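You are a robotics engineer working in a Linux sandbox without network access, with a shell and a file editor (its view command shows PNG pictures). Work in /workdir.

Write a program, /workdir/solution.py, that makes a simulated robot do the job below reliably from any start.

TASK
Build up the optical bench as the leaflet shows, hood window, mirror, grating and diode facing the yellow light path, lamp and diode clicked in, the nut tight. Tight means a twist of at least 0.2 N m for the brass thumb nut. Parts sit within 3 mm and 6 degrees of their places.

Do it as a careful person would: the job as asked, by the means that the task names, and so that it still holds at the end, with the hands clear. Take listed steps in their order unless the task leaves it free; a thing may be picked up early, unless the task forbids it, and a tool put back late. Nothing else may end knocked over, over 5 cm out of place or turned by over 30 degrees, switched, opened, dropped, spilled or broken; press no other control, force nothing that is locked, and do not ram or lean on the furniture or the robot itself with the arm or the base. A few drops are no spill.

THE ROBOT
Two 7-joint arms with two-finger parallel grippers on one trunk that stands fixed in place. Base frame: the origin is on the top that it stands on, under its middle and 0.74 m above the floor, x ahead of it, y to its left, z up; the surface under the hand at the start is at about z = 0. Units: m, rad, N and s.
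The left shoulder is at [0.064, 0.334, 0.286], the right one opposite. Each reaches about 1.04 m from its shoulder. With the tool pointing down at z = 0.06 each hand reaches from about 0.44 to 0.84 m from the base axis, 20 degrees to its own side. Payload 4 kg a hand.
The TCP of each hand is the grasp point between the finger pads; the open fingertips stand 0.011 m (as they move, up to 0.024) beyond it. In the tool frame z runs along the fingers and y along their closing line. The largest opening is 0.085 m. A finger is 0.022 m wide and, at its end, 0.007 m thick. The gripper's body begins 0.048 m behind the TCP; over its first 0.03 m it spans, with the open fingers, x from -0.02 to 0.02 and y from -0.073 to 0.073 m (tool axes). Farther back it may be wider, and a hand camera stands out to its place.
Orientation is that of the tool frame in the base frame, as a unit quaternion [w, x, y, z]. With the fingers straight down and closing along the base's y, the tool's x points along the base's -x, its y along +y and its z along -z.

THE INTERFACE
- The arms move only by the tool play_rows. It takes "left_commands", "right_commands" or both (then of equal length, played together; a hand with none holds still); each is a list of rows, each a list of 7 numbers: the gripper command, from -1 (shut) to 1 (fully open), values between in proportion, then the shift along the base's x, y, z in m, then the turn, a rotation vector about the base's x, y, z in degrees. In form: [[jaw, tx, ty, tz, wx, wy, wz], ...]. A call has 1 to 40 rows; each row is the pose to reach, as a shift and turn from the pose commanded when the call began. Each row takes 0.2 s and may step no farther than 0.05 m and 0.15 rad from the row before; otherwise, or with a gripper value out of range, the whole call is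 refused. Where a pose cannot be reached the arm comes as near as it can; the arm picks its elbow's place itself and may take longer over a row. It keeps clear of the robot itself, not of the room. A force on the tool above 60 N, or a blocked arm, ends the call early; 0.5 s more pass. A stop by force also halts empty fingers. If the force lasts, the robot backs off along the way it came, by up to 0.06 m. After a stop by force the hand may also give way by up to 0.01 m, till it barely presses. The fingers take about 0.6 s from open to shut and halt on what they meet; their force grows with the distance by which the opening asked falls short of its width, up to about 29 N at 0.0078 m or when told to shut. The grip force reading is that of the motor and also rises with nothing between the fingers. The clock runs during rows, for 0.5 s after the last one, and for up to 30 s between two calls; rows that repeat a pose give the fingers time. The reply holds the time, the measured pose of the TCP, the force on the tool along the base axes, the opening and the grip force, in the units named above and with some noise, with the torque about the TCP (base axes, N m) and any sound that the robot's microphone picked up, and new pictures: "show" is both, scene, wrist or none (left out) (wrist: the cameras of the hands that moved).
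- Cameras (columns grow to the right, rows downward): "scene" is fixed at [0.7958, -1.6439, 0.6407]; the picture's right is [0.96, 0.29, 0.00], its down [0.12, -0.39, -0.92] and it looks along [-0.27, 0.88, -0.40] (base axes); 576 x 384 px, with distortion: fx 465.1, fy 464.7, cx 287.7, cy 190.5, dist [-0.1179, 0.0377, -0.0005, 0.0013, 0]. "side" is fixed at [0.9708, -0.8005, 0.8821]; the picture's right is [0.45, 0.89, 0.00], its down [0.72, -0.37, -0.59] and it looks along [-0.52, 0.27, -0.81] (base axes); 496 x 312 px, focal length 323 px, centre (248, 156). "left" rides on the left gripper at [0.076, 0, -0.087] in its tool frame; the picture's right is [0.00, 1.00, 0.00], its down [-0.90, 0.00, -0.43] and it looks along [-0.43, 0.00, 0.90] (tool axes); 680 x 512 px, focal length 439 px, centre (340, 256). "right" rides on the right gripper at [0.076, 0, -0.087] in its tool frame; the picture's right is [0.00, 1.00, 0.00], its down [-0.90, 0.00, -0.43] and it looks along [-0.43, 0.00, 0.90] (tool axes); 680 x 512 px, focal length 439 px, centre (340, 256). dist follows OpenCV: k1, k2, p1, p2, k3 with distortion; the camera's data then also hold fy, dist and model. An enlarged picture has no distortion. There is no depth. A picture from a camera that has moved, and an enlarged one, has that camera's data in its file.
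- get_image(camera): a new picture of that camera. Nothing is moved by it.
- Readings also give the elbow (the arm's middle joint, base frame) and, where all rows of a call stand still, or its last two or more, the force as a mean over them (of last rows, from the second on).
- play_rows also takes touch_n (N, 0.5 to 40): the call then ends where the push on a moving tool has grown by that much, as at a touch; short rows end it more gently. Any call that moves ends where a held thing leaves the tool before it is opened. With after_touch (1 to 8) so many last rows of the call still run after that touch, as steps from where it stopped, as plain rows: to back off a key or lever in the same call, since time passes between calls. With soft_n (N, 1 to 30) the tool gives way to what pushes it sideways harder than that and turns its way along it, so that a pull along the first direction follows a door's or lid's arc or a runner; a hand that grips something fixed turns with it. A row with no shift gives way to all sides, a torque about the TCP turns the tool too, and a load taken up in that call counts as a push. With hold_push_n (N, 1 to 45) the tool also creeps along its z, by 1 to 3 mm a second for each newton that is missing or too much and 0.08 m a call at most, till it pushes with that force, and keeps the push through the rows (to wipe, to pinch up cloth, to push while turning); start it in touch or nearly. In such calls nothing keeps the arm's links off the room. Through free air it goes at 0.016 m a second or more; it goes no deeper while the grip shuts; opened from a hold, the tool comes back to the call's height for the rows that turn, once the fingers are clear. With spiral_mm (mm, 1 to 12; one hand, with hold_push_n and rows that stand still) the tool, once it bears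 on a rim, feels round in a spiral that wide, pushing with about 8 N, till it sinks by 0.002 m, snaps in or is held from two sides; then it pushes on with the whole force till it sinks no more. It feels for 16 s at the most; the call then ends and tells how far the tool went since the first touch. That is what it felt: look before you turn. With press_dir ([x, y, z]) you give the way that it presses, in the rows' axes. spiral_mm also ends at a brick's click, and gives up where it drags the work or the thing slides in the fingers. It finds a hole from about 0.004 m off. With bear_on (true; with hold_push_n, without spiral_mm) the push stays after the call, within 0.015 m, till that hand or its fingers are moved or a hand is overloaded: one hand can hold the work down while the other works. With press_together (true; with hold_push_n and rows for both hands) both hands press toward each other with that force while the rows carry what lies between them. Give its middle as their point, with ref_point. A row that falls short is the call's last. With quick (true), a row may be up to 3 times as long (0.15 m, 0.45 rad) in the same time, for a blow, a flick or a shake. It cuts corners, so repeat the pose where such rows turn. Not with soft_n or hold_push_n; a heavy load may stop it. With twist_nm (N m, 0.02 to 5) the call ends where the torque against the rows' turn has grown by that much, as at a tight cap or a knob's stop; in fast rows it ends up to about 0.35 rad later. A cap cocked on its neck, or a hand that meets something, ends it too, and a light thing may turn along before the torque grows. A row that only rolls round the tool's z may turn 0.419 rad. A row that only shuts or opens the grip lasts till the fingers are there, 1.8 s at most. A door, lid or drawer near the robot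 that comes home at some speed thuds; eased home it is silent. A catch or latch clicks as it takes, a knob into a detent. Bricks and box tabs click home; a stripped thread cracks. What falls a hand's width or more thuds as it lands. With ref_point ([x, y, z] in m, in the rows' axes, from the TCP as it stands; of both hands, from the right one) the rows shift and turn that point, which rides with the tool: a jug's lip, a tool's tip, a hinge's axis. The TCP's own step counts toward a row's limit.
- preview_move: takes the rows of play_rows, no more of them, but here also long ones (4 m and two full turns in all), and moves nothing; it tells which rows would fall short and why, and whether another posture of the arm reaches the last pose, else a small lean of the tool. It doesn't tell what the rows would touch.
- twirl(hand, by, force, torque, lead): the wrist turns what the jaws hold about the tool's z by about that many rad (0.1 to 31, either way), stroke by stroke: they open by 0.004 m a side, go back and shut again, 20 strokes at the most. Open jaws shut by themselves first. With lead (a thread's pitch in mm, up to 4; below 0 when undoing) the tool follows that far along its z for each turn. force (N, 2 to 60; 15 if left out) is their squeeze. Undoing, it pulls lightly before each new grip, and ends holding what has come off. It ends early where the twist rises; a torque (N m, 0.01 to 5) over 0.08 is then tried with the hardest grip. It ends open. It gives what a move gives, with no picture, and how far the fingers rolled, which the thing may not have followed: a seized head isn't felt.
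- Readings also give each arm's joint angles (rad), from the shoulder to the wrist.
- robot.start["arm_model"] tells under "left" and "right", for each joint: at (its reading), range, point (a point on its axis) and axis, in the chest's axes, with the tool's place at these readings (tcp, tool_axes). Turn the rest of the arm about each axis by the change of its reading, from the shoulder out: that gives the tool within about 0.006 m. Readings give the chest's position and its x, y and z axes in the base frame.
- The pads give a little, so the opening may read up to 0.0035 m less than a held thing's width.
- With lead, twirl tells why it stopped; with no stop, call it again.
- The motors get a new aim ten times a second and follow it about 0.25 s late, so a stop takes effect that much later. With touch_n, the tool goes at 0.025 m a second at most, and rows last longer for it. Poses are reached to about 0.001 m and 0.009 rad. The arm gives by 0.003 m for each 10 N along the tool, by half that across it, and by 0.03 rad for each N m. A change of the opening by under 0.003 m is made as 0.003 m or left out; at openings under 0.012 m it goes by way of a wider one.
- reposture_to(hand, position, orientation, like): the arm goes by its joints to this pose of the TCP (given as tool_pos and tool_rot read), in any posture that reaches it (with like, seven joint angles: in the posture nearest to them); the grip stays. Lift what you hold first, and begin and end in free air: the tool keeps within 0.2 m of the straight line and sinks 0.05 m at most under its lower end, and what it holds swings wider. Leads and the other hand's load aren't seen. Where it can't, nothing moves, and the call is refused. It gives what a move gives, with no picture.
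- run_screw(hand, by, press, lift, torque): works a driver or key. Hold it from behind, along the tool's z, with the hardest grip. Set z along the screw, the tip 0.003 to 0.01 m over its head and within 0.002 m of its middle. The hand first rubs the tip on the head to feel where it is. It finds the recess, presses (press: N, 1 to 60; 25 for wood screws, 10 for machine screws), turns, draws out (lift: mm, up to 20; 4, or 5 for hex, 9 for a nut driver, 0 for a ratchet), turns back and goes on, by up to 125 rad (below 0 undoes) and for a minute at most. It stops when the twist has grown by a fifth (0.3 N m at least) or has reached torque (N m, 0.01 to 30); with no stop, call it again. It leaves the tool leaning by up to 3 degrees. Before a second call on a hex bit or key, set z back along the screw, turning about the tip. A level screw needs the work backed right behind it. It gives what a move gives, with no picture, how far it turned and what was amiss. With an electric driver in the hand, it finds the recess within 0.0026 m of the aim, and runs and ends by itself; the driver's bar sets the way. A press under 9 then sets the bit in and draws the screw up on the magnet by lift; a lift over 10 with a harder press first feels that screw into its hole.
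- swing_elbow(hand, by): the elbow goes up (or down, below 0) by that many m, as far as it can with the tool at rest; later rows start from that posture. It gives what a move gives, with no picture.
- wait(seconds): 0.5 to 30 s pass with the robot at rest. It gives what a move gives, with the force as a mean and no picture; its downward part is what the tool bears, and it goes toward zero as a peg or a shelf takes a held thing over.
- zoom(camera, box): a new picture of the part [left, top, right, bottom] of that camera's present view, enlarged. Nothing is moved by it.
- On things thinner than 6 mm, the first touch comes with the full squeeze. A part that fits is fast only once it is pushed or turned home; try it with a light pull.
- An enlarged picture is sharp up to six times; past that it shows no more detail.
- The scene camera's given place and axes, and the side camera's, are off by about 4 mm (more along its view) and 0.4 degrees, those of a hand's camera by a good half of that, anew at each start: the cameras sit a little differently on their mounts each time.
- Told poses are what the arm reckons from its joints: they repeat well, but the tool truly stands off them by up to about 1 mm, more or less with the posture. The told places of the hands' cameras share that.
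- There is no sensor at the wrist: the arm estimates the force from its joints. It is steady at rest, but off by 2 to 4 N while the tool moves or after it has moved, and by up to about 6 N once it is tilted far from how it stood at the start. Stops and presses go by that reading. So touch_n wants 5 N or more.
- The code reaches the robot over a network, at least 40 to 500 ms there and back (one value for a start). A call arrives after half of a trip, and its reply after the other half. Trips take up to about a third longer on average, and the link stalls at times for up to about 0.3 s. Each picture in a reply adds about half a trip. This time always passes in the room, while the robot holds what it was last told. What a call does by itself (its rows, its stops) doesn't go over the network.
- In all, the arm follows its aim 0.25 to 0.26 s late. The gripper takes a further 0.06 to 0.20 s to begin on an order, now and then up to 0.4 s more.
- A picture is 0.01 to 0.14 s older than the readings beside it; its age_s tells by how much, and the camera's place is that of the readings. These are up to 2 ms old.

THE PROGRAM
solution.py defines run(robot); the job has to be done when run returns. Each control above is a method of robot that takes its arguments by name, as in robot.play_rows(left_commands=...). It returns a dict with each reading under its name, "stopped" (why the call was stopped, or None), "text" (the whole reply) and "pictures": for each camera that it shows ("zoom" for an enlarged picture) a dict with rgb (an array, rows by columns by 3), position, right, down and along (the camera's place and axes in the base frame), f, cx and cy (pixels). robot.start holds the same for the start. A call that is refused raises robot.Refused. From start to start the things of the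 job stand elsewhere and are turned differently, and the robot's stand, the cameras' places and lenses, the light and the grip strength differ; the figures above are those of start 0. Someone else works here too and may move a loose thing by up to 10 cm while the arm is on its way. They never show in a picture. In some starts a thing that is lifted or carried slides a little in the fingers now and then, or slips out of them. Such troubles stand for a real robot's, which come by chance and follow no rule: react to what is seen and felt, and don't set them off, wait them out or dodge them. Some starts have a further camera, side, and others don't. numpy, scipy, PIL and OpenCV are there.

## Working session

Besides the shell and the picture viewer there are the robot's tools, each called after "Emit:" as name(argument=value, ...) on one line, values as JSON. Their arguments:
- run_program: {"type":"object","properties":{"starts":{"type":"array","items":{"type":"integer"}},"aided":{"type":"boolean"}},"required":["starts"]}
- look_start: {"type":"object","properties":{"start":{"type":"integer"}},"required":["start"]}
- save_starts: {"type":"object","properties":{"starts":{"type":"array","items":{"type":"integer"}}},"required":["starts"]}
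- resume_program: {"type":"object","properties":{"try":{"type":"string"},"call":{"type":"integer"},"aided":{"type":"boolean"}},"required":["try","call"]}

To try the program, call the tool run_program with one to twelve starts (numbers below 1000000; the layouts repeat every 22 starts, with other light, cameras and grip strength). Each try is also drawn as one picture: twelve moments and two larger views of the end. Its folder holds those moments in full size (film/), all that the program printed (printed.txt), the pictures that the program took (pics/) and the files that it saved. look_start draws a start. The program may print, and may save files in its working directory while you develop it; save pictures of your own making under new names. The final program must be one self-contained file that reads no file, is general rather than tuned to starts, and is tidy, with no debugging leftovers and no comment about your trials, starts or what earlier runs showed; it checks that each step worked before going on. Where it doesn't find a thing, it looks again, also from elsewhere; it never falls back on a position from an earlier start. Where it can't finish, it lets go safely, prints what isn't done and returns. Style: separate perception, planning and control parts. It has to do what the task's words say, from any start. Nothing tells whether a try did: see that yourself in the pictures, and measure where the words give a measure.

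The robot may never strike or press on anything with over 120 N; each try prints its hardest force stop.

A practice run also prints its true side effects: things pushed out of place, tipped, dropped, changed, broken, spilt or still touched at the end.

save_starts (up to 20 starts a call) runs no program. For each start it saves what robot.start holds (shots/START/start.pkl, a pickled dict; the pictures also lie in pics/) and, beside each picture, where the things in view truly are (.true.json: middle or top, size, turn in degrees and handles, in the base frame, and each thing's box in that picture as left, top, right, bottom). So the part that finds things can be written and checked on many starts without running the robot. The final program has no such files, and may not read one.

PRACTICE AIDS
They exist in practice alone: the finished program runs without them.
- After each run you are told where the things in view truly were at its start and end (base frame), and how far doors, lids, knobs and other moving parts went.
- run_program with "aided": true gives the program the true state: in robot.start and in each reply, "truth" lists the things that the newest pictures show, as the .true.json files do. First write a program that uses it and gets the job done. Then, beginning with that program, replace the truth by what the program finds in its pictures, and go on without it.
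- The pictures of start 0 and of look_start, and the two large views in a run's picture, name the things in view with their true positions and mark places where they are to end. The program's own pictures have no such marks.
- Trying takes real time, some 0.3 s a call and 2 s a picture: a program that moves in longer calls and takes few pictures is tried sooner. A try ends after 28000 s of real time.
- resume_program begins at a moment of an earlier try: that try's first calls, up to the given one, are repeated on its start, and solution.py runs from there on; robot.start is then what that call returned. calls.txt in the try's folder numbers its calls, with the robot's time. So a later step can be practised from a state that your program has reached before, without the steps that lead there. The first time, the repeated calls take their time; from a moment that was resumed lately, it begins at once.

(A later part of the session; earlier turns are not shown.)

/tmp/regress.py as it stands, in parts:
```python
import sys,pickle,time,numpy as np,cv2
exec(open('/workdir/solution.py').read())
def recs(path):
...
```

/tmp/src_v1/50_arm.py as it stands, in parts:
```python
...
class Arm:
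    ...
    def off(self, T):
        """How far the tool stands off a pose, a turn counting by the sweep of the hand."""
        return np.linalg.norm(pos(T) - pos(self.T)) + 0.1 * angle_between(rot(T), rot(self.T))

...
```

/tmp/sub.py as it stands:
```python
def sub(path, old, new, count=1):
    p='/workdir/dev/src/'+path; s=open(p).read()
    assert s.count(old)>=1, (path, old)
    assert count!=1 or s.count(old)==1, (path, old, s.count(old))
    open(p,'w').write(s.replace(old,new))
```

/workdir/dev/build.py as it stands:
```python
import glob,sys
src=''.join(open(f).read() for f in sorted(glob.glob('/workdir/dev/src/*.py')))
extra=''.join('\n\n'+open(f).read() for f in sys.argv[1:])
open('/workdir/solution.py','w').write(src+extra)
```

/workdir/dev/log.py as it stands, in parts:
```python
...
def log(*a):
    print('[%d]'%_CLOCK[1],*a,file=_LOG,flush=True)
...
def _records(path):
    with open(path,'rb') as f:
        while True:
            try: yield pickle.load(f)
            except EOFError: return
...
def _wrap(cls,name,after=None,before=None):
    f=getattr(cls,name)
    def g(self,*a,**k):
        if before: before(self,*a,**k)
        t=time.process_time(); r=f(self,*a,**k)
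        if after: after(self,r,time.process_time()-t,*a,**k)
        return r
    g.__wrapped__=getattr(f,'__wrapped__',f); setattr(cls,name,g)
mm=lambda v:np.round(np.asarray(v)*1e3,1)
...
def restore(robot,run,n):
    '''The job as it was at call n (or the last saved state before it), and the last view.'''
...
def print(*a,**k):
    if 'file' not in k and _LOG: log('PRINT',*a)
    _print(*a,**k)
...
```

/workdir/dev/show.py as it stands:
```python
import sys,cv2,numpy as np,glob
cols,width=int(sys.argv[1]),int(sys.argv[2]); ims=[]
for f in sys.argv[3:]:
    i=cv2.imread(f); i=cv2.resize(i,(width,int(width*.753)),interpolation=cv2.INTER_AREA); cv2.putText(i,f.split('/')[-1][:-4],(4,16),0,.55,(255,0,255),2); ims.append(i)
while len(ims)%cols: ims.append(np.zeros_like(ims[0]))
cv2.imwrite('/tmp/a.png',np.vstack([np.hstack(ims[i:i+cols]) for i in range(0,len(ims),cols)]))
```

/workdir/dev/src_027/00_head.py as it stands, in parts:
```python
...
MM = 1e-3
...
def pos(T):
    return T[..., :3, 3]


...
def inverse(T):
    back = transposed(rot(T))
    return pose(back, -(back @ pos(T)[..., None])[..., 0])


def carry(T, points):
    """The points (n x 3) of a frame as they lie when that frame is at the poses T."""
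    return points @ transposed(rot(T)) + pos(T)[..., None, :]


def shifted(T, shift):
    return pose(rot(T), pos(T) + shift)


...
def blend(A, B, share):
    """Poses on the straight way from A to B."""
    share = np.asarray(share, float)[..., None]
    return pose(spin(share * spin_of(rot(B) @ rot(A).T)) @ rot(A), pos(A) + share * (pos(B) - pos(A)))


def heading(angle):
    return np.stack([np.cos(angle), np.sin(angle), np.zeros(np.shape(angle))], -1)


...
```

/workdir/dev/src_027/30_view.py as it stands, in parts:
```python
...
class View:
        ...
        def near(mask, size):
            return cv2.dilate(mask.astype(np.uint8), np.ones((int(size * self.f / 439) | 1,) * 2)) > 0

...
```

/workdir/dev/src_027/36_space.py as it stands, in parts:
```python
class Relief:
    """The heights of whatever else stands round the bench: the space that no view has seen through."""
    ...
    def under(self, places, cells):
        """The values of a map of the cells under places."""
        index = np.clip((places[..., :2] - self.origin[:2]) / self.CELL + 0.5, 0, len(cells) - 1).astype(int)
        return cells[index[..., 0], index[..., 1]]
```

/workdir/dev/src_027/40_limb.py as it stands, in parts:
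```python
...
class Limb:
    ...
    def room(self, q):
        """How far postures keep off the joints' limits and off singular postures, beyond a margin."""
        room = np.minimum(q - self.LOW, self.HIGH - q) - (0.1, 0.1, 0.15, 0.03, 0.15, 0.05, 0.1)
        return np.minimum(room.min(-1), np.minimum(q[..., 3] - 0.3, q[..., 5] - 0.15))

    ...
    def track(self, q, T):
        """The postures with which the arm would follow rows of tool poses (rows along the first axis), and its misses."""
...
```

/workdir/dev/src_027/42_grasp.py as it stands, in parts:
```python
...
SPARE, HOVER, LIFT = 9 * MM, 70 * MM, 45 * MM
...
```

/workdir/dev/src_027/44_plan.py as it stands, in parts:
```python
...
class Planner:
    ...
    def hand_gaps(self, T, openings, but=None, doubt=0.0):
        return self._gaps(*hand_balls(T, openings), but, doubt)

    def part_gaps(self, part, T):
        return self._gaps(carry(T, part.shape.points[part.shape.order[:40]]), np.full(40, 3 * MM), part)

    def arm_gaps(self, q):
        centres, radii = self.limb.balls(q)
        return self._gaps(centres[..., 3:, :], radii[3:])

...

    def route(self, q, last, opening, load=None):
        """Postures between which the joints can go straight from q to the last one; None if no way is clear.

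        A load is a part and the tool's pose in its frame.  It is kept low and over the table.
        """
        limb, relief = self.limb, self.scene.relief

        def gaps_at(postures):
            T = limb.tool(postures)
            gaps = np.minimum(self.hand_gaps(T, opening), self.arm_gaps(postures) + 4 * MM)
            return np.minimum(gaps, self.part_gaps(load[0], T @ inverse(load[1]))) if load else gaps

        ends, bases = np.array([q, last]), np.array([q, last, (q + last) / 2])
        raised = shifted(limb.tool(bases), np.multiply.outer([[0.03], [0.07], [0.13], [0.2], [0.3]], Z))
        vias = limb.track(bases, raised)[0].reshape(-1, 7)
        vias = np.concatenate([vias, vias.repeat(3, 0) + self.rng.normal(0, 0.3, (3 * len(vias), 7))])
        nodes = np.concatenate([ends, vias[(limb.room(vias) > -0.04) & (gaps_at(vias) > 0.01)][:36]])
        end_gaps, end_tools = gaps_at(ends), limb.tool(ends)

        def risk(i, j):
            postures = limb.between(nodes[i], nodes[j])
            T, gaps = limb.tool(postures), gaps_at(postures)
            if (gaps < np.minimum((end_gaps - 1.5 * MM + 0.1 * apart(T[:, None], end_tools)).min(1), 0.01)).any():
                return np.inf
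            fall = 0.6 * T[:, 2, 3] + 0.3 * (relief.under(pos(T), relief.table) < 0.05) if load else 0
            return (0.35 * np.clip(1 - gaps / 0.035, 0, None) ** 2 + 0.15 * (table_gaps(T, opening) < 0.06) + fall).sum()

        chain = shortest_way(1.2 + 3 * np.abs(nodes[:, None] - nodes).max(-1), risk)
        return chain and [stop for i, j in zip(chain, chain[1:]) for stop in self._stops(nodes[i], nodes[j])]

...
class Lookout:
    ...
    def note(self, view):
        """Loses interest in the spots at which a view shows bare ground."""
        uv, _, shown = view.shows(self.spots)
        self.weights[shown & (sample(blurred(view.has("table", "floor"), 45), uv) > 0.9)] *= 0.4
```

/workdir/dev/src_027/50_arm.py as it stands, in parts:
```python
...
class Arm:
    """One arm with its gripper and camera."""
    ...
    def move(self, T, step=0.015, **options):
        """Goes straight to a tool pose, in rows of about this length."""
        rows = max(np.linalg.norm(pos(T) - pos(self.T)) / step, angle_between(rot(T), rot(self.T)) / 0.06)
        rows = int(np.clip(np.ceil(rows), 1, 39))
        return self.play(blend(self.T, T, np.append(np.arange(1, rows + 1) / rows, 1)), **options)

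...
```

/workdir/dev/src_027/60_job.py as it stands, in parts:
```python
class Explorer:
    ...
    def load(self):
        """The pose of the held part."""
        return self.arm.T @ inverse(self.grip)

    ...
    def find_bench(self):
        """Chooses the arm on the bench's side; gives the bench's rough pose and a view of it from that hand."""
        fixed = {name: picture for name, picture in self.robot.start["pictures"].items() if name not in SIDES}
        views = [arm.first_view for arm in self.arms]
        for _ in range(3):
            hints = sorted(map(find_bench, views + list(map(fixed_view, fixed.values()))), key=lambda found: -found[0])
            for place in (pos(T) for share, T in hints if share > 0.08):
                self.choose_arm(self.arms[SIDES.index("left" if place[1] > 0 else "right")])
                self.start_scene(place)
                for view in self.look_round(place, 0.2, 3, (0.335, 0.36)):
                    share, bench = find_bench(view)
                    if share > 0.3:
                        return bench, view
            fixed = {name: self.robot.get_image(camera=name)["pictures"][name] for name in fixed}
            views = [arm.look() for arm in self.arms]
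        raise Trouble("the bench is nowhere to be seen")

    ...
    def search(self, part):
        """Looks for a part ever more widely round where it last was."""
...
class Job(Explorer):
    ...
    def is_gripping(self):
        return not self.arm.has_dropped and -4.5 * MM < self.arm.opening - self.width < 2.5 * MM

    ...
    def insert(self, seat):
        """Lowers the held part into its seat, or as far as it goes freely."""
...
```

```bash
cd /workdir && for f in runs/0{17,18,21,25,26}_*/log.txt; do grep -B3 -n "PRINT Trying again: .*\(left the\|not in the hand\)" $f | grep -v "^--" | cut -c1-110 | sed "s|^|${f:5:11} |" | grep -v TEXT; done | awk '{$2=""; print}' | head -150
```

```text
017_start35  grip 0.0 -> 39.9 F [ 1. -3.4 -0.4]
017_start35  move off [ -0.3 0.5 -10.8] F [ 1.2 -0.6 -2.2] w11.9 the held thing left the tool;
017_start35  PRINT Trying again: the hood has left the hand.
017_start46  held nut m1.31 [-0.1 0.1 -0.2] rot [ 0. -0. -0.]
017_start46  place nut ('rest [-0.97 0.26 0. ] at [ 579.8 -703.1 12.6]', 'tilt 10') 0.6s
017_start46  PRINT Trying again: stopped (right hand): the held thing left the tool; the commanded pose is now th
017_start51  held hood m0.96 [-0.2 0.3 -0.7] rot [ 0. -0. -0.]
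017_start51  place hood ('rest [-0.52 -0.85 0.07] at [ 584.4 -451.8 20. ]', 'tilt 4') 0.6s
017_start51  PRINT Trying again: stopped (right hand): the held thing left the tool; the commanded pose is now the
017_start51  grip 0.0 -> 40.0 F [ 0.5 -0.3 3.8]
017_start51  move off [-0.5 -0.2 -6.1] F [-1.1 0.2 -1.3] w0.0 the held thing left the tool;
017_start51  PRINT Trying again: the lens has left the hand.
017_start51  held cell m1.18 [-1.8 0.3 0.9] rot [-0. 0. 0.]
017_start51  place cell ('rest [0. 0. 1.] at [ 641.1 -585.4 0. ]', 'tilt 53') 0.2s
017_start51  PRINT Trying again: stopped (right hand): the held thing left the tool; the commanded pose is now th
017_start51  grip 0.0 -> 25.6 F [0. 0.3 2.6]
017_start51  move off [ 0.3 0.3 -1.9] F [ 0.3 -0.3 1.8] w0.0 the held thing left the tool;
017_start51  PRINT Trying again: the nut has left the hand.
017_start51  grip 0.0 -> 14.7 F [-1. 1.1 4.2]
017_start51  move off [ 0. -0.1 -14.8] F [-0.9 -0.2 0.1] w0.0 the held thing left the tool;
017_start51  PRINT Trying again: the nut has left the hand.
021_start42  grip 0.0 -> 45.9 F [ 0. -1.8 -1.4]
021_start42  move off [0. 0.3 0.2] F [ 0.3 -1.7 -0.5] w34.1 the held thing left the tool;
021_start42  PRINT Trying again: the hood has left the hand.
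021_start42  held nut m1.40 [ 0.1 0.4 -0.8] rot [ 0. -0. -0.]
021_start42  place nut ('seat', 'tilt 23') 0.0s
021_start42  PRINT Trying again: stopped (right hand): the held thing left the tool; the commanded pose is now th
021_start48  held mirror m1.43 [0.1 0.2 0.7] rot [ 0. 0. -0.]
021_start48  place mirror ('seat', 'tilt 0') 0.0s
021_start48  PRINT Trying again: stopped (right hand): the held thing left the tool; the commanded pose is now th
021_start48  grip 0.0 -> 11.9 F [2.1 2.4 1.7]
021_start48  move off [-0.4 0.1 0.4] F [ 0.7 2.2 -1. ] w0.0 the held thing left the tool;
021_start48  PRINT Trying again: the mirror has left the hand.
021_start48  grip 0.0 -> 11.9 F [1.9 0.9 1.8]
021_start48  move off [ 0. 0.2 -0.7] F [1.6 1.8 0.8] w0.0 the held thing left the tool;
021_start48  PRINT Trying again: the mirror has left the hand.
021_start49  held lens m1.56 [ 0.8 0.6 -0.3] rot [ 0. 0. -0.]
021_start49  place lens ('seat', 'tilt 30') 0.0s
021_start49  PRINT Trying again: stopped (right hand): the held thing left the tool; the commanded pose is now th
021_start49  held diode m1.09 [ 0.7 1. -0.7] rot [ 0. 0. -0.]
021_start49  place diode ('rest [0. 0. 1.] at [ 502.2 -726.7 0. ]', 'tilt 52') 1.1s
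021_start49  PRINT Trying again: stopped (right hand): the held thing left the tool; the commanded pose is now th
021_start50  held diode m1.01 [ 0.1 0.5 -0. ] rot [0.3 0.7 1.5]
021_start50  place diode ('rest [ 0.99 0. -0.11] at [ 475.7 -725.1 6.1]', 'tilt 48') 2.5s
021_start50  PRINT Trying again: stopped (right hand): the held thing left the tool; the commanded pose is now th
021_start54  place lamp ('seat', 'tilt 60') 0.1s
021_start54  REFUSED reposture_to it found no way there; nothing moved
021_start54  PRINT Trying again: stopped in row 29 (right hand): the held thing left the tool; the commanded pose i
021_start54  grip 0.0 -> 45.9 F [-0.5 0.5 0.7]
021_start54  move off [-0.8 0.3 -1. ] F [-0.2 1. -0.1] w1.3 the held thing left the tool;
021_start54  PRINT Trying again: the hood has left the hand.
025_start52  grip 0.0 -> 13.9 F [-0.4 0.8 1.7]
025_start52  move off [-0.7 0.1 -0.3] F [-1.9 1. -1.4] w0.0 the held thing left the tool;
025_start52  PRINT Trying again: the lens has left the hand.
025_start52  held diode m1.06 [-0.3 0.3 0. ] rot [0. 0. 0.]
025_start52  place diode ('seat', 'tilt 33') 0.0s
025_start52  PRINT Trying again: stopped (right hand): the held thing left the tool; the commanded pose is now th
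025_start53  held diode m0.24 NONE
025_start53  move touch=6 off [-0.2 0. -0.3] F [ 2.2 -1.4 0.4] w2.4
025_start53  grip 11.1 -> 10.8 F [ 2.2 -1.3 0.2]
025_start53  PRINT Trying again: the diode is not in the hand as it should be.
025_start53  held diode m0.32 [-0.7 -0.9 0.7] rot [ 2.7 -0.3 -5.4]
025_start53  place diode ('seat', 'tilt 50') 0.0s
025_start53  PRINT Trying again: stopped (right hand): the held thing left the tool; the commanded pose is now th
025_start53  held diode m0.19 NONE
025_start53  move touch=6 off [0.4 0.2 0.1] F [ 2. -0.3 -1. ] w2.4
025_start53  grip 11.1 -> 10.8 F [ 2. -0.3 -0.9]
025_start53  PRINT Trying again: the diode is not in the hand as it should be.
025_start53  held diode m0.23 NONE
025_start53  move touch=6 off [ 0.3 -0.2 -0.2] F [ 2.4 -1.6 2. ] w2.4
025_start53  grip 11.1 -> 10.8 F [ 2.7 -1.3 0.4]
025_start53  PRINT Trying again: the diode is not in the hand as it should be.
025_start68  held mirror m1.02 [0.1 0.2 0.2] rot [-0. 0. 0.]
025_start68  place mirror ('seat', 'tilt 30') 0.0s
025_start68  PRINT Trying again: stopped (right hand): the held thing left the tool; the commanded pose is now th
025_start68  held diode m0.38 [5.7 0.1 4.1] rot [ 0.9 15.4 3. ]
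025_start68  place diode ('seat', 'tilt 15') 0.0s
025_start68  PRINT Trying again: stopped (right hand): the held thing left the tool; the commanded pose is now th
025_start73  held lamp m0.94 [ 0.1 -0.1 0.1] rot [-0. 0. 0.]
025_start73  place lamp ('seat', 'tilt 60') 0.0s
025_start73  PRINT Trying again: stopped (right hand): the held thing left the tool; the commanded pose is now the
025_start73  grip 0.0 -> 25.9 F [-0.1 -1.5 2.2]
025_start73  move off [ 0.3 0. -4.1] F [-0.2 0.5 0.4] w0.0 the held thing left the tool;
025_start73  PRINT Trying again: the lamp has left the hand.
025_start73  grip 0.0 -> 32.1 F [-0.9 -0.1 1.6]
025_start73  move off [ 0.1 -0.3 0.5] F [-2.3 -0.8 0.7] w0.0 the held thing left the tool;
025_start73  PRINT Trying again: the slit has left the hand.
025_start73  grip 0.0 -> 34.0 F [-1.8 -0.6 1.8]
025_start73  move off [0.1 0.3 0.4] F [-1.4 0.1 1.1] w0.0 the held thing left the tool;
025_start73  PRINT Trying again: the grating has left the hand.
025_start81  held grating m1.35 [0.1 0. 1.2] rot [ 0. 0. -0.]
025_start81  place grating ('rest [0. 0. 1.] at [ 138.4 -770.4 0. ]', 'tilt 53') 0.2s
025_start81  PRINT Trying again: stopped (right hand): the held thing left the tool; the commanded pose is now th
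026_start55  grip 0.0 -> 43.9 F [ 0.2 2.1 -1.3]
026_start55  move off [-0.1 0. -0.3] F [-0.5 4.7 -1.8] w0.0 the held thing left the tool;
026_start55  PRINT Trying again: the cell has left the hand.
026_start62  held lamp m0.90 [-0.1 0.1 -0.2] rot [-0. -0. -0.]
026_start62  place lamp ('seat', 'tilt 60') 0.0s
026_start62  PRINT Trying again: stopped (right hand): the held thing left the tool; the commanded pose is now the
026_start62  place diode ('seat', 'tilt 41') 0.0s
026_start62  REFUSED reposture_to it found no way there; nothing moved
026_start62  PRINT Trying again: stopped in row 13 (right hand): the held thing left the tool; the commanded pose
026_start63  held lamp m0.86 [ 0.9 -0. -0.3] rot [ 0. 0. -0.]
026_start63  place lamp ('seat', 'tilt 38') 0.0s
026_start63  PRINT Trying again: stopped (right hand): the held thing left the tool; the commanded pose is now the
```

```bash
cd /workdir && cat > /tmp/e.py <<'EOF'
import sys; sys.path.insert(0,'/tmp')
from sub import sub
sub('44_plan.py','''    def route(self, q, last, opening, load=None):''','''    def lift_way(self, q, tool, part, grip, width):
        """The tool poses through which a gripped part is lifted: away from the table's edge, if that is near."""
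        relief, middle = self.scene.relief, carry(tool @ inverse(grip), part.shape.middle[None])[0]
        shifts = np.vstack([heading(np.arange(16) * np.pi / 8) * length for length in (0.03, 0.05, 0.08)])
        gains = (np.minimum(relief.under(middle + shifts, relief.table), 0.11) - relief.under(middle, relief.table)
                 - 0.2 * np.linalg.norm(shifts, axis=1))
        for shift in shifts[np.argsort(-gains)[:(gains > 0.02).sum()]]:
            T = blend(shifted(tool, 0.012 * Z), shifted(tool, shift + LIFT * Z), np.linspace(0, 1, 9))
            postures, misses = self.limb.track(q, T)
            gaps = self.hand_gaps(T, width), self.arm_gaps(postures), self.part_gaps(part, T @ inverse(grip))
            if np.min(gaps) > 4 * MM and misses.max() < 2 * MM and self.limb.room(postures).min() > 0:
                return T[[0, -1]]
        return [shifted(tool, LIFT * Z)]

    def route(self, q, last, opening, load=None):''')
sub('60_job.py','''        for _ in range(3):
            if arm.move(shifted(start, LIFT * Z), 0.008) or not self.is_gripping():
                break
''','''        for goal in self.planner.lift_way(arm.q, start, part, self.grip, self.width):
            for _ in range(3):
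                if not self.is_gripping() or arm.move(goal, 0.008):
                    break
''')
EOF
python3 /tmp/e.py
cat >> dev/log.py <<'EOF'
_wrap(Planner,'lift_way',lambda s,r,t,q,tool,part,grip,w:log('  lift',part.name,'edge %.0f'%(1e3*s.scene.relief.under(pos(tool),s.scene.relief.table)),mm(pos(r[-1])-pos(tool)),'%.1fs'%t))
EOF
cat > /tmp/t4.py <<'EOF'
exec(open('/workdir/dev/off.py').read())
import re
for f in sorted(glob.glob('/workdir/runs/02[5678]_*/log.txt')):
    run=f.split('/')[3]
    for n in [int(m) for m in re.findall(r'^\[(\d+)\]  held',open(f).read(),re.M)]:
        d=pickle.load(open(f'/workdir/runs/{run}/state/{n:03d}.pkl','rb'))
        txt=open(f).read()
        if not re.search(r'^\[%d\]   grip 0.0'%(n-2),txt,re.M): continue
        rel=Relief(d['centre']); rel.on_table=d['on_table']
        recs=_records(f'/workdir/runs/{run}/record.pkl')
        for i,(name,kw,r) in enumerate(recs):
            if i==n-2: break
        e=rel.under(np.array(r['%s_tool_pos'%d['side']]),rel.table)
        if e>.085: continue
        job,_=restore(None,run,n); arm=job.arm; Arm.note.__wrapped__(arm,r)
        print(run,end=' '); job.planner.lift_way(arm.q,arm.T,job.held,job.grip,job.width)
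EOF
OMP_NUM_THREADS=1 timeout 560 python3 /tmp/t4.py
```

```text
025_start53 [512]   lift mirror edge 62 [ 0.  0. 45.] 0.0s
025_start68 [376]   lift cell edge 74 [35.4 35.4 45. ] 1.6s
025_start68 [460]   lift nut edge 79 [ 0.  0. 45.] 0.0s
026_start58 [179]   lift grating edge 51 [35.4 35.4 45. ] 0.1s
026_start62 [66]   lift lamp edge 23 [56.6 56.6 45. ] 0.1s
026_start63 [180]   lift lamp edge 68 [35.4 35.4 45. ] 0.1s
028_start71 [92]   lift hood edge 18 [56.6 56.6 45. ] 0.1s
```

```bash
cd /workdir && python3 dev/build.py dev/log.py
```

```text
(no output)
```

Emit:
run_program(starts=[93,115,84,80], aided=false)

```text
start 93: the program ran to its end; ended at 1521 s after 491 calls; force stops 0; side effects: none; picture: runs/029_start93/film.png
truly, at the start (base frame, m): optical bench middle [0.42, -0.566, 0.031], turned -35.0 degrees; red lens holder middle [0.378, -0.298, 0.007], turned -33.0 degrees; brass slit plate middle [0.333, -0.334, 0.028], turned 53.0 degrees; blue mirror holder middle [0.609, -0.583, 0.024], turned -105.0 degrees; green grating holder middle [0.562, -0.755, 0.01], turned 30.0 degrees; flow cell middle [0.751, -0.683, 0.022], turned 18.0 degrees; lamp hood middle [0.168, -0.489, 0.033], turned -31.0 degrees; diode board middle [0.682, -0.611, 0.009], turned 84.0 degrees; deuterium lamp middle [0.188, -0.311, 0.021], turned 48.0 degrees; brass thumb nut middle [0.643, -0.81, 0.008], turned -105.0 degrees; scrap tray middle [0.395, -0.143, 0.011], turned -45.0 degrees; optics leaflet middle [0.658, -0.326, 0.133], turned -54.0 degrees; pump leaflet middle [0.422, 0.21, 0.133], turned -45.0 degrees; lamp caddy middle [0.278, -0.332, 0.009], turned -37.0 degrees
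truly, at the end (base frame, m): optical bench middle [0.341, -0.574, 0.031], turned -35.0 degrees; red lens holder middle [0.337, -0.532, 0.035], turned 145.0 degrees; brass slit plate middle [0.375, -0.558, 0.035], turned -35.0 degrees; blue mirror holder middle [0.422, -0.593, 0.035], turned -170.0 degrees; green grating holder middle [0.387, -0.643, 0.035], turned 100.0 degrees; flow cell middle [0.327, -0.605, 0.032], turned -35.0 degrees; lamp hood middle [0.295, -0.503, 0.048], turned -35.0 degrees; diode board middle [0.272, -0.562, 0.037], turned -35.0 degrees; deuterium lamp middle [0.293, -0.501, 0.044], turned -96.0 degrees; brass thumb nut middle [0.317, -0.619, 0.056], turned -92.0 degrees
Trying again: the bench has been moved.
Trying again: the lens does not go into its seat.
Trying again: stopped (right hand): the held thing left the tool; the commanded pose is now the measured one.
The bench is built up.
sim 1521s real 2484s cpu 173s 374MB

start 115: the program ran to its end; ended at 1184 s after 441 calls; force stops 0; side effects: none; picture: runs/029_start115/film.png
truly, at the start (base frame, m): optical bench middle [0.42, -0.566, 0.031], turned -35.0 degrees; red lens holder middle [0.378, -0.298, 0.007], turned -33.0 degrees; brass slit plate middle [0.333, -0.334, 0.028], turned 53.0 degrees; blue mirror holder middle [0.609, -0.583, 0.024], turned -105.0 degrees; green grating holder middle [0.562, -0.755, 0.01], turned 30.0 degrees; flow cell middle [0.751, -0.683, 0.022], turned 18.0 degrees; lamp hood middle [0.168, -0.489, 0.033], turned -31.0 degrees; diode board middle [0.682, -0.611, 0.009], turned 84.0 degrees; deuterium lamp middle [0.188, -0.311, 0.021], turned 48.0 degrees; brass thumb nut middle [0.643, -0.81, 0.008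], turned -105.0 degrees; scrap tray middle [0.395, -0.143, 0.011], turned -45.0 degrees; pump leaflet middle [0.422, 0.21, 0.133], turned -45.0 degrees; steel head block middle [0.16, 0.134, 0.023], turned -45.0 degrees; wash housing middle [0.197, 0.171, 0.015], turned -45.0 degrees; clamp bar middle [0.126, 0.1, 0.013], turned -45.0 degrees; dark parts board middle [0.126, 0.14, 0.007], turned -45.0 degrees
truly, at the end (base frame, m): optical bench middle [0.419, -0.567, 0.031], turned -35.0 degrees; red lens holder middle [0.414, -0.524, 0.035], turned 145.0 degrees; brass slit plate middle [0.453, -0.551, 0.035], turned -35.0 degrees; blue mirror holder middle [0.5, -0.586, 0.035], turned -170.0 degrees; green grating holder middle [0.466, -0.634, 0.035], turned 100.0 degrees; flow cell middle [0.405, -0.598, 0.032], turned -35.0 degrees; lamp hood middle [0.373, -0.495, 0.048], turned -36.0 degrees; diode board middle [0.349, -0.555, 0.037], turned -35.0 degrees; deuterium lamp middle [0.37, -0.493, 0.044], turned -101.0 degrees; brass thumb nut middle [0.395, -0.611, 0.056], turned 14.0 degrees; optics leaflet middle [0.658, -0.326, 0.133], turned -54.0 degrees; lamp caddy middle [0.278, -0.332, 0.009], turned -37.0 degrees
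Trying again: the hood does not sit right.
Trying again: the diode has left the hand.
Trying again: stopped (right hand): the held thing left the tool; the commanded pose is now the measured one.
The bench is built up.
sim 1184s real 2064s cpu 151s 372MB

start 84: the program ran to its end; ended at 961 s after 344 calls; force stops 0; side effects: none; picture: runs/029_start84/film.png
truly, at the start (base frame, m): optical bench middle [0.551, -0.609, 0.031], turned -144.0 degrees; red lens holder middle [0.365, -0.28, 0.015], turned -41.0 degrees; brass slit plate middle [0.437, -0.397, 0.028], turned 57.0 degrees; blue mirror holder middle [0.622, -0.726, 0.028], turned 18.0 degrees; green grating holder middle [0.693, -0.653, 0.02], turned 47.0 degrees; flow cell middle [0.765, -0.779, 0.021], turned -12.0 degrees; lamp hood middle [0.341, -0.375, 0.041], turned -44.0 degrees; diode board middle [0.793, -0.821, 0.006], turned 177.0 degrees; deuterium lamp middle [0.3, -0.442, 0.016], turned -81.0 degrees; brass thumb nut middle [0.656, -0.813, 0.016], turned 89.0 degrees; pump leaflet middle [0.493, 0.139, 0.133], turned -45.0 degrees; lamp caddy middle [0.382, -0.4, 0.009], turned -33.0 degrees; scrap tray middle [0.465, -0.214, 0.011], turned -45.0 degrees; optics leaflet middle [0.716, -0.419, 0.133], turned -47.0 degrees; wash housing middle [0.267, 0.1, 0.015], turned -45.0 degrees; steel head block middle [0.231, 0.064, 0.023], turned -45.0 degrees
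truly, at the end (base frame, m): optical bench middle [0.551, -0.609, 0.031], turned -144.0 degrees; red lens holder middle [0.592, -0.618, 0.035], turned -143.0 degrees; brass slit plate middle [0.555, -0.645, 0.035], turned 36.0 degrees; blue mirror holder middle [0.507, -0.679, 0.035], turned 81.0 degrees; green grating holder middle [0.471, -0.631, 0.035], turned -9.0 degrees; flow cell middle [0.526, -0.585, 0.032], turned -144.0 degrees; lamp hood middle [0.634, -0.587, 0.048], turned -143.0 degrees; diode board middle [0.585, -0.547, 0.037], turned -144.0 degrees; deuterium lamp middle [0.636, -0.586, 0.044], turned -131.0 degrees; brass thumb nut middle [0.516, -0.572, 0.056], turned -4.0 degrees; mirror caddy middle [0.653, -0.777, 0.009], turned -50.0 degrees; optics leaflet middle [0.716, -0.419, 0.133], turned -47.0 degrees
The bench is built up.
sim 961s real 1726s cpu 143s 366MB

start 80: the program ran to its end; ended at 1081 s after 330 calls; force stops 0; side effects: none; picture: runs/029_start80/film.png
truly, at the start (base frame, m): optical bench middle [0.404, -0.554, 0.031], turned -120.0 degrees; red lens holder middle [0.361, -0.383, 0.028], turned -146.0 degrees; brass slit plate middle [0.365, -0.339, 0.028], turned 40.0 degrees; blue mirror holder middle [0.686, -0.794, 0.02], turned -39.0 degrees; green grating holder middle [0.531, -0.737, 0.01], turned -180.0 degrees; flow cell middle [0.724, -0.712, 0.025], turned 41.0 degrees; lamp hood middle [0.297, -0.24, 0.041], turned 137.0 degrees; diode board middle [0.695, -0.633, 0.01], turned 45.0 degrees; deuterium lamp middle [0.258, -0.403, 0.012], turned -92.0 degrees; brass thumb nut middle [0.601, -0.589, 0.008], turned 104.0 degrees; scrap tray middle [0.395, -0.143, 0.011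], turned -45.0 degrees; lamp caddy middle [0.311, -0.325, 0.009], turned -50.0 degrees; optics leaflet middle [0.639, -0.349, 0.133], turned -41.0 degrees; pump leaflet middle [0.422, 0.21, 0.133], turned -45.0 degrees; mirror caddy middle [0.642, -0.694, 0.009], turned -45.0 degrees
truly, at the end (base frame, m): optical bench middle [0.404, -0.554, 0.031], turned -120.0 degrees; red lens holder middle [0.445, -0.545, 0.035], turned 60.0 degrees; brass slit plate middle [0.422, -0.585, 0.035], turned 60.0 degrees; blue mirror holder middle [0.392, -0.636, 0.035], turned 105.0 degrees; green grating holder middle [0.34, -0.606, 0.035], turned 15.0 degrees; flow cell middle [0.371, -0.542, 0.032], turned -119.0 degrees; lamp hood middle [0.471, -0.5, 0.048], turned -118.0 degrees; diode board middle [0.409, -0.483, 0.037], turned -120.0 degrees; deuterium lamp middle [0.472, -0.498, 0.044], turned -48.0 degrees; brass thumb nut middle [0.357, -0.534, 0.056], turned 49.0 degrees; mirror caddy middle [0.642, -0.694, 0.009], turned -45.0 degrees; optics leaflet middle [0.639, -0.349, 0.133], turned -41.0 degrees
Trying again: the grating has left the hand.
Trying again: stopped (right hand): the held thing left the tool; the commanded pose is now the measured one.
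The bench is built up.
sim 1081s real 1825s cpu 107s 373MB
```

```bash
cd /workdir; grep -h -A3 "lift .* edge [0-9][0-9] " runs/029_*/log.txt | cut -c1-150; grep -c BUG runs/029_*/log.txt; echo; grep -B48 -A12 "lens does not go" runs/029_start93/log.txt | cut -c1-170; echo; grep -B18 -A8 "hood does not sit" runs/029_start115/log.txt | cut -c1-170
```

```text
[110]   lift hood edge 23 [80.  0. 45.] 0.0s
[113]  held hood m0.64 [0.2 0.2 0.3] rot [0. 0. 0.]
[113] place hood ('rest [-0.52  0.85  0.07] at [ 482.1 -754.9   20. ]', 'tilt 49') 0.6s
[116]   go q [-1.15  1.25 -0.02  0.85 -0.71  1.54  2.3 ] room 0.45 off 1.1 t264
--
[367]   lift cell edge 79 [ 0.  0. 45.] 0.0s
[369]  held cell m0.98 [0.  0.5 0.2] rot [-0.  0. -0.]
[369] place cell ('seat', 'tilt 0') 0.0s
[371]   go q [-0.7   0.53 -0.    1.81 -0.    0.81 -1.48] room 0.66 off 1.1 t824
--
[195]   lift grating edge 91 [ 0.  0. 45.] 0.0s
[197]  held grating m1.21 [ 0.1 -0.2  0.1] rot [ 0.  0. -0.]
[197] place grating ('seat', 'tilt 38') 0.0s
[199]   go q [-0.95  0.93  0.    1.36 -0.21  1.48 -0.26] room 0.51 off 0.9 t520
--
[242]   lift diode edge 74 [35.4 35.4 45. ] 0.0s
[245]  held diode m0.85 [ 0.2 -0.3  0. ] rot [ 0. -0. -0.]
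[245] place diode ('rest [0. 0. 1.] at [ 512.7 -468.5    0. ]', 'tilt 52') 0.1s
[249]   go q [-0.89  0.91  0.02  1.91 -1.18  1.02 -1.06] room 0.59 off 1.1 t558
--
[137]   lift hood edge 62 [21.2 21.2 45. ] 0.0s
[140]  held hood m0.69 [0.  0.3 0. ] rot [ 0.  0. -0.]
[140] place hood ('rest [-0.52  0.85  0.07] at [ 464.2 -742.    20. ]', 'tilt 49') 1.5s
[142]   go q [-1.16  1.2   0.01  0.97 -0.73  1.5   2.37] room 0.49 off 0.6 t410
--
[452]   lift nut edge 57 [ 0.  0. 45.] 0.1s
[454]  held nut m1.08 [ 0.1 -0.   0.2] rot [-0.  0. -0.]
[454] place nut ('seat', 'tilt 45') 0.0s
[457]   go q [-0.3   0.75  0.02  1.82  0.7   1.16  0.54] room 0.68 off 1.3 t1232
runs/029_start115/log.txt:0
runs/029_start80/log.txt:0
runs/029_start84/log.txt:0
runs/029_start93/log.txt:0

[183] grasp lens w30 sp9 cost 6.2 tilt 0/90 0.2s
[185]   move touch=10 off [ 0.1 -0.1  0.5] F [0.7 0.1 1.1] w39.3 
[186]   move touch=8 off [-0.1 -0.3 -0.7] F [0.9 0.6 1.8] w39.3 
[187]   grip 0.0 -> 30.0 F [1.7 1.  1.9]
[187]   lift lens edge 331 [ 0.  0. 45.] 0.0s
[189]  held lens m1.62 [-0.1  0.1 -0.3] rot [-0. -0. -0.]
[189] place lens ('rest [-1.  0.  0.] at [ 502.  -393.9    7. ]', 'tilt 0') 1.8s
[192]   go q [-0.18  0.68  0.    1.83  0.    0.64  1.76] room 0.49 off 1.2 t563
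[193]  held lens m1.60 [-0.  -0.5  0.1] rot [-0. -0.  0.]
[195]   TEXT right joints allow a turn about the tool's z of: [5.76, -2.269] | stopped in row 1 (right hand): the held thing left the tool; the commanded pose is now the 
[195]   move touch=6 off [ 0.1 -0.1 13.1] F [0.6 1.8 1. ] w0.0 the held thing left the tool; 
[196]   grip 39.0 -> 38.7 F [0.4 1.8 0.9]
[197] == advance lens t570
[197] grasp lens w30 sp9 cost 2.9 tilt 53/38 0.0s
[199]   go q [-0.75  1.1  -0.01  1.24 -0.62  1.54  2.58] room 0.37 off 1.3 t577
[200]  follow lens 1.806874213566934 m0.41 [ 0.3 -4.1 -0.2] 18.5deg low 6.0 
[200] grasp lens w30 sp9 cost 3.7 tilt 56/53 0.1s
[202]   move touch=10 off [ 0.9 -0.3 -0.4] F [0.3 0.5 2.6] w38.7 
[203]   move touch=8 off [-0.4 -0.2  0.5] F [0.4 1.2 1.6] w38.7 
[204]   grip 0.0 -> 30.4 F [0.6 1.3 2.2]
[204]   lift lens edge 340 [ 0.  0. 45.] 0.0s
[206]  held lens m1.50 [-2.   0.2  1.9] rot [ -1.2 -17.5   1.1]
[206] place lens ('seat', 'tilt 35') 0.0s
[208]   go q [-0.63  0.85  0.02  1.54 -0.02  1.37  0.05] room 0.62 off 1.4 t602
[209]  held lens m1.44 [ 0.  -0.5  0.3] rot [ 0. -0.  0.]
[209]  bench True s0.77 [-0.2  0.1 -0. ] 0.01deg z-0.1
[210]   move touch=10 off [ 0.1 -0.1 -0.3] F [0.4 1.4 2.7] w30.4 
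[211]  held lens m1.39 [0.  0.5 0.3] rot [ 0. -0. -0.]
[211]  bench True s0.79 [ 0.  -0.2 -0.2] 0.02deg z-0.3
[213]   move touch=8 off [ 0.4  0.1 11.8] F [0.8 0.5 2.5] w30.4 the force on the tool changed 
[215]  held lens m1.40 [-0.4  0.2 -0.2] rot [-0.  0. -0.]
[215]  bench True s0.77 [-0.   0.   0.3] 0.00deg z-0.1
[217]   move touch=8 off [-0.1  0.1 12. ] F [0.2 0.6 1.8] w30.4 the force on the tool changed 
[219]  held lens m1.47 [-0.1 -0.3  0.1] rot [ 0. -0.  0.]
[221]  held lens m1.41 [ 0.  -0.2  0.3] rot [ 0. -0.  0.]
[221]  bench True s0.78 [0.3 0.3 0. ] -0.05deg z-0.0
[222]   move touch=10 off [-0.1 -0.2 -1.4] F [0.9 0.1 2. ] w30.4 
[223]  held lens m1.36 [-0.2  0.4 -0. ] rot [-0. -0.  0.]
[223]  bench True s0.77 [-0.4 -0.3 -0.1] 0.07deg z-0.1
[225]   move touch=8 off [-0.1 -0.2 11.9] F [ 0.  -0.3  2.4] w30.4 the force on the tool changed 
[227]  held lens m1.47 [-0.1 -0.4  0.1] rot [ 0. -0.  0.]
[229]  held lens m1.41 [0.1 0.  0.4] rot [0. 0. 0.]
[229]  bench True s0.78 [ 0.2  0.1 -0.1] -0.03deg z-0.3
[230]   move touch=10 off [ 0.5 -0.3 -1.4] F [0.9 0.9 1.1] w30.4 
[231]  held lens m1.37 [-0.3  0.  -0.2] rot [0. 0. 0.]
[231]  bench True s0.78 [0.  0.1 0.1] -0.03deg z-0.2
[233]   move touch=8 off [ 0.3 -0.2 11.9] F [-0.1  1.3  1.8] w30.4 the force on the tool changed 
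[235]  held lens m1.44 [-0.2  0.3  0. ] rot [0. 0. 0.]
[236] PRINT Trying again: the lens does not go into its seat.
[236] == free_hand t688
[237]   go q [-0.45  0.88  0.    1.49 -0.11  1.37 -0.07] room 0.62 off 1.5 t690
[238]   move touch=6 off [-0.6  0.2  2.8] F [0.6 0.3 1.7] w30.0 the force on the tool changed 
[239]   grip 39.0 -> 38.7 F [0.5 0.2 1.1]
[240] == advance lens t698
[240] == search lens t698
[241]   grip 85.2 -> 85.2 F [1.  1.6 2.1]
[247] find lens (array([ 394.6, -450.1,   20. ]), array([-0.,  0.,  1.])) 0.8s
[247] == advance lens t710
[247] grasp lens w30 sp9 cost 1.1 tilt 0/0 0.1s
[248]   grip 39.0 -> 38.4 F [ 2.4  0.  -1. ]
[249]   go q [-0.32  0.41  0.03  2.1  -0.02  0.63 -0.22] room 0.40 off 1.2 t720

[128]   move touch=8 off [-0.2  0.5 -0.1] F [ 1.7 -1.3 -0.9] w54.4 
[129]   grip 0.0 -> 46.1 F [ 1.9 -0.9 -0.6]
[129]   lift hood edge 130 [ 0.  0. 45.] 0.0s
[131]  held hood m0.76 [0.1 0.1 0.3] rot [ 0.  0. -0.]
[131] place hood ('seat', 'tilt 45') 0.0s
[133]   go q [ 0.17  0.49 -0.01  2.21  0.98  0.97  0.52] room 0.29 off 0.6 t312
[134]  held hood m0.54 [0.5 0.1 0.6] rot [-0.  0. -0.]
[134]  bench True s0.81 [0.2 0.1 0. ] -0.00deg z-0.0
[135]   move touch=10 off [-0.4 -0.8 -0.4] F [ 1.4 -0.3 -0.9] w46.1 
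[136]  held hood m0.50 [-0.8 -0.1 -0.7] rot [-0. -0. -0.]
[136]  bench True s0.80 [-0.  -0.2 -0. ] -0.02deg z-0.1
[138]   move touch=8 off [0.2 0.5 1.6] F [1.2 1.8 2.8] w46.1 
[139]   grip 54.3 -> 54.4 F [ 1.2  0.3 -0.5]
[141]  bench True s0.79 [ 0.1  0.2 -0. ] 0.09deg z-0.1
[141] == inspect hood t328
[142]   grip 85.2 -> 85.1 F [ 1.3 -0.9 -1.1]
[149]  bench True s0.87 [-0.2 -0.1  0.2] -0.09deg z0.1
[149]  review hood 3.2324503553824933 m1.05 [-0.3 -1.3 -0.7] 4.0deg low 15.0 misfit [ 0.4 -0.9 -0.1] 4.0
[149] PRINT Trying again: the hood does not sit right.
[149] == free_hand t340
[149] == advance hood t340
[149] grasp hood w45 sp9 cost 1.3 tilt 0/0 0.0s
[150]   grip 54.3 -> 54.4 F [ 0.4 -0.3  0.1]
[151]   go q [-0.47  0.33  0.02  2.05 -0.01  0.76 -0.7 ] room 0.45 off 1.4 t350
[152]  follow hood 3.141736495817788 m1.10 [-0.1 -0.   0. ] 0.6deg low 14.9 misfit [ 0.4 -1.  -0.1] 3.6
[152] grasp hood w45 sp9 cost 0.7 tilt 0/0 0.1s
[154]   move touch=10 off [-0.3 -0.2  0.2] F [ 0.5 -1.4  1.1] w54.4 
```

```bash
cd /workdir/runs/029_start93/dbg && python3 /workdir/dev/show.py 3 520 193_held.jpg 200_follow_lens.jpg 206_held.jpg 211_held.jpg 219_held.jpg 235_held.jpg; sed -n '/^\[247\] == advance/,/advance slit/p' ../log.txt | cut -c1-150
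```

```text
[247] == advance lens t710
[247] grasp lens w30 sp9 cost 1.1 tilt 0/0 0.1s
[248]   grip 39.0 -> 38.4 F [ 2.4  0.  -1. ]
[249]   go q [-0.32  0.41  0.03  2.1  -0.02  0.63 -0.22] room 0.40 off 1.2 t720
[250]  follow lens 2.947681909906898 m1.43 [-0.1  0.1 -0. ] 0.2deg low 0.0 
[250] grasp lens w30 sp9 cost 0.5 tilt 0/0 0.2s
[252]   move touch=10 off [-0.1 -0.4 -1. ] F [1.9 1.9 1.3] w38.4 
[253]   move touch=8 off [-0.4 -0.2  0.5] F [-0.1  0.8  1.8] w38.4 
[254]   grip 0.0 -> 30.0 F [0.4 1.1 1.6]
[254]   lift lens edge 255 [ 0.  0. 45.] 0.0s
[256]  held lens m1.45 [-0.  -0.  11.8] rot [-0.  0. -0.]
[256] place lens ('seat', 'tilt 0') 0.0s
[257]   go q [-0.63  0.43  0.01  2.15 -0.01  0.57  0.04] room 0.35 off 1.3 t735
[258]  held lens m1.37 [-0.1  0.  -0.1] rot [-0.  0.  0.]
[258]  bench True s0.81 [-0.2 -0.1  0.3] 0.02deg z0.1
[259]   move touch=10 off [-0.   0.1 -0.5] F [1.4 0.1 0.1] w30.0 
[260]  held lens m1.36 [0.  0.3 0.2] rot [ 0. -0.  0.]
[260]  bench True s0.79 [ 0.  -0.1 -0.2] 0.02deg z-0.1
[262]   move touch=8 off [0.2 0.3 0.9] F [ 0.1 -0.3  3.5] w30.0 
[263]   grip 39.0 -> 38.7 F [ 1.2 -0.6  1.7]
[265]  bench True s0.82 [-0.   0.   0.1] -0.05deg z-0.0
[265]  follow lens 2.4142451766217765 m1.20 [-0.1  0.3  0. ] 0.5deg low 14.9 misfit [-0.1  0.5 -0.1] 0.3
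[265] == advance slit t748
```

View /tmp/a.png

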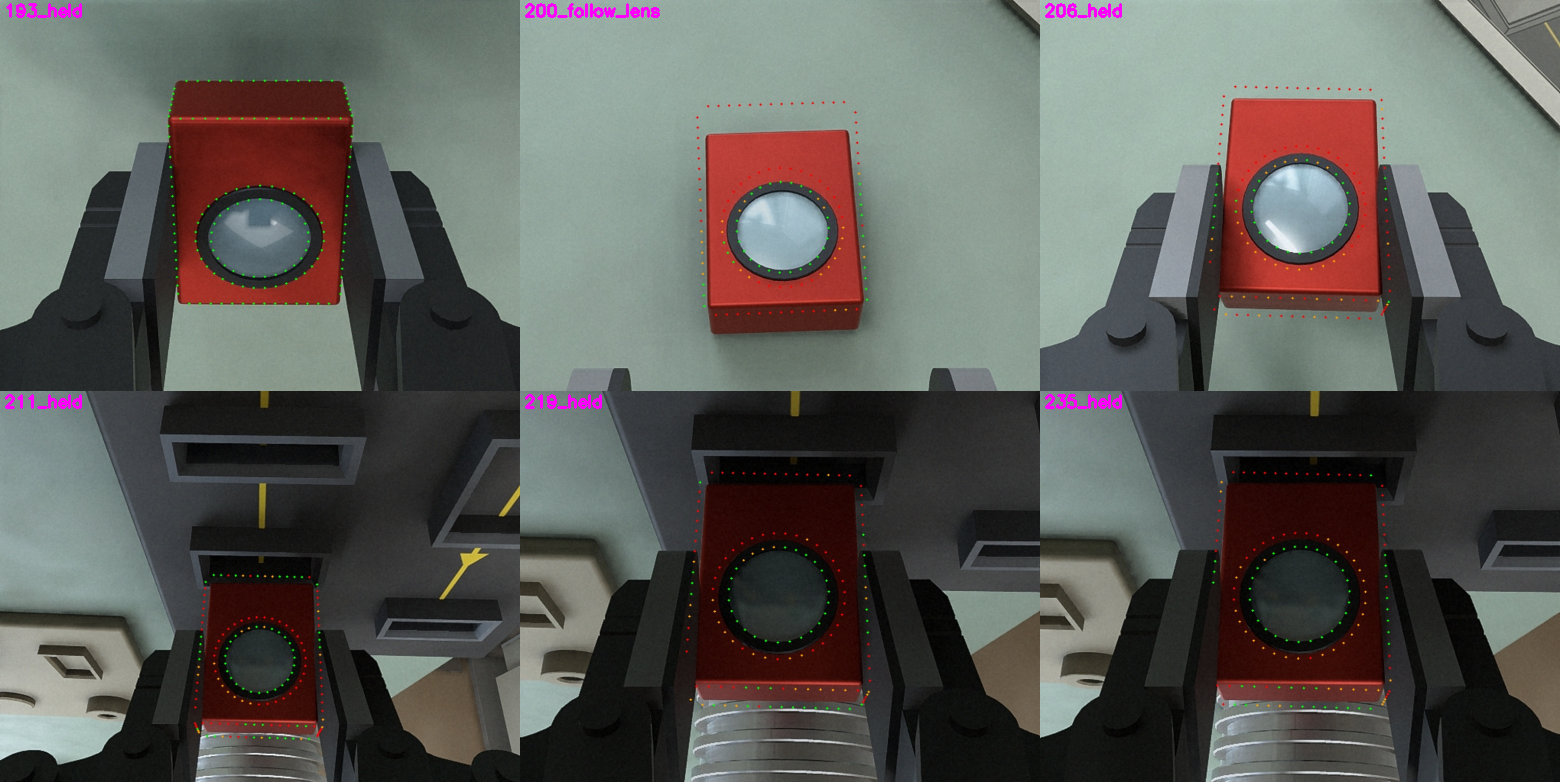

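```bash
cd /workdir && cp solution.py /tmp/sol029.py && sed -e "s#/workdir/solution.py#/tmp/sol029c.py#" -e "s#^f=Fake#_sd=settle_depth\ndef settle_depth(T,e,p,eye,loose):\n    ray,slip=unit(p-eye),carry(T@inverse(e),p[None])[0]-p; fr=sys._getframe(1).f_locals; w=np.max(fr['worth'])\n    print('S',f.n,fr['part'].name,'held' if loose[2] else 'free','%.1f %.1f %.2f'%(ray@slip*1e3,np.linalg.norm(cross(ray,slip))*1e3,w/fr['part'].enough),flush=True); return _sd(T,e,p,eye,loose)\nf=Fake#" /tmp/regress.py > /tmp/reg2.py && python3 dev/build.py && cp solution.py /tmp/sol029c.py && cp dev/solution_027.py solution.py && export OMP_NUM_THREADS=1; (python3 /tmp/reg2.py 029_start93 > /tmp/r1 2>&1; python3 /tmp/reg2.py 029_start84 > /tmp/r3 2>&1) & (python3 /tmp/reg2.py 029_start115 > /tmp/r2 2>&1;  python3 /tmp/reg2.py 029_start80 > /tmp/r4 2>&1); wait; for i in 1 2 3 4; do echo r$i $(grep -c ^S /tmp/r$i); awk '$1!="S" || $5>2.5 || $5<-2.5' /tmp/r$i; done
```

```text
r1 62
Trying again: the bench has been moved.
S 200 lens free 8.7 3.6 1.81
S 206 lens held 12.4 0.3 2.91
S 209 lens held 10.9 0.5 3.10
S 211 lens held 10.6 0.5 3.00
S 215 lens held 10.7 0.4 3.02
S 219 lens held 10.3 0.3 3.14
S 221 lens held 10.1 0.3 3.02
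S 223 lens held 9.8 0.4 2.90
S 227 lens held 10.0 0.4 3.14
S 229 lens held 9.8 0.3 3.02
S 231 lens held 9.5 0.3 2.92
S 235 lens held 9.3 0.3 3.10
Trying again: the lens does not go into its seat.
S 256 lens held 9.6 7.1 3.11
S 319 grating held 2.9 1.1 2.87
S 321 grating held 2.7 0.4 2.81
Trying again: stopped (right hand): the held thing left the tool; the commanded pose is now the measured one.
The bench is built up.
491 0 147.10213708877563
r2 54
S 131 hood held 3.2 0.3 2.23
S 134 hood held 3.8 0.7 1.64
Trying again: the hood does not sit right.
S 186 lens held 3.2 1.9 3.48
Trying again: the diode has left the hand.
Trying again: stopped (right hand): the held thing left the tool; the commanded pose is now the measured one.
The bench is built up.
441 0 129.58316850662231
r3 44
The bench is built up.
344 0 133.77629280090332
r4 42
Trying again: the grating has left the hand.
Trying again: stopped (right hand): the held thing left the tool; the commanded pose is now the measured one.
S 244 diode held 2.6 0.2 1.78
S 246 diode held 2.7 0.1 1.68
The bench is built up.
330 0 96.4983811378479
```

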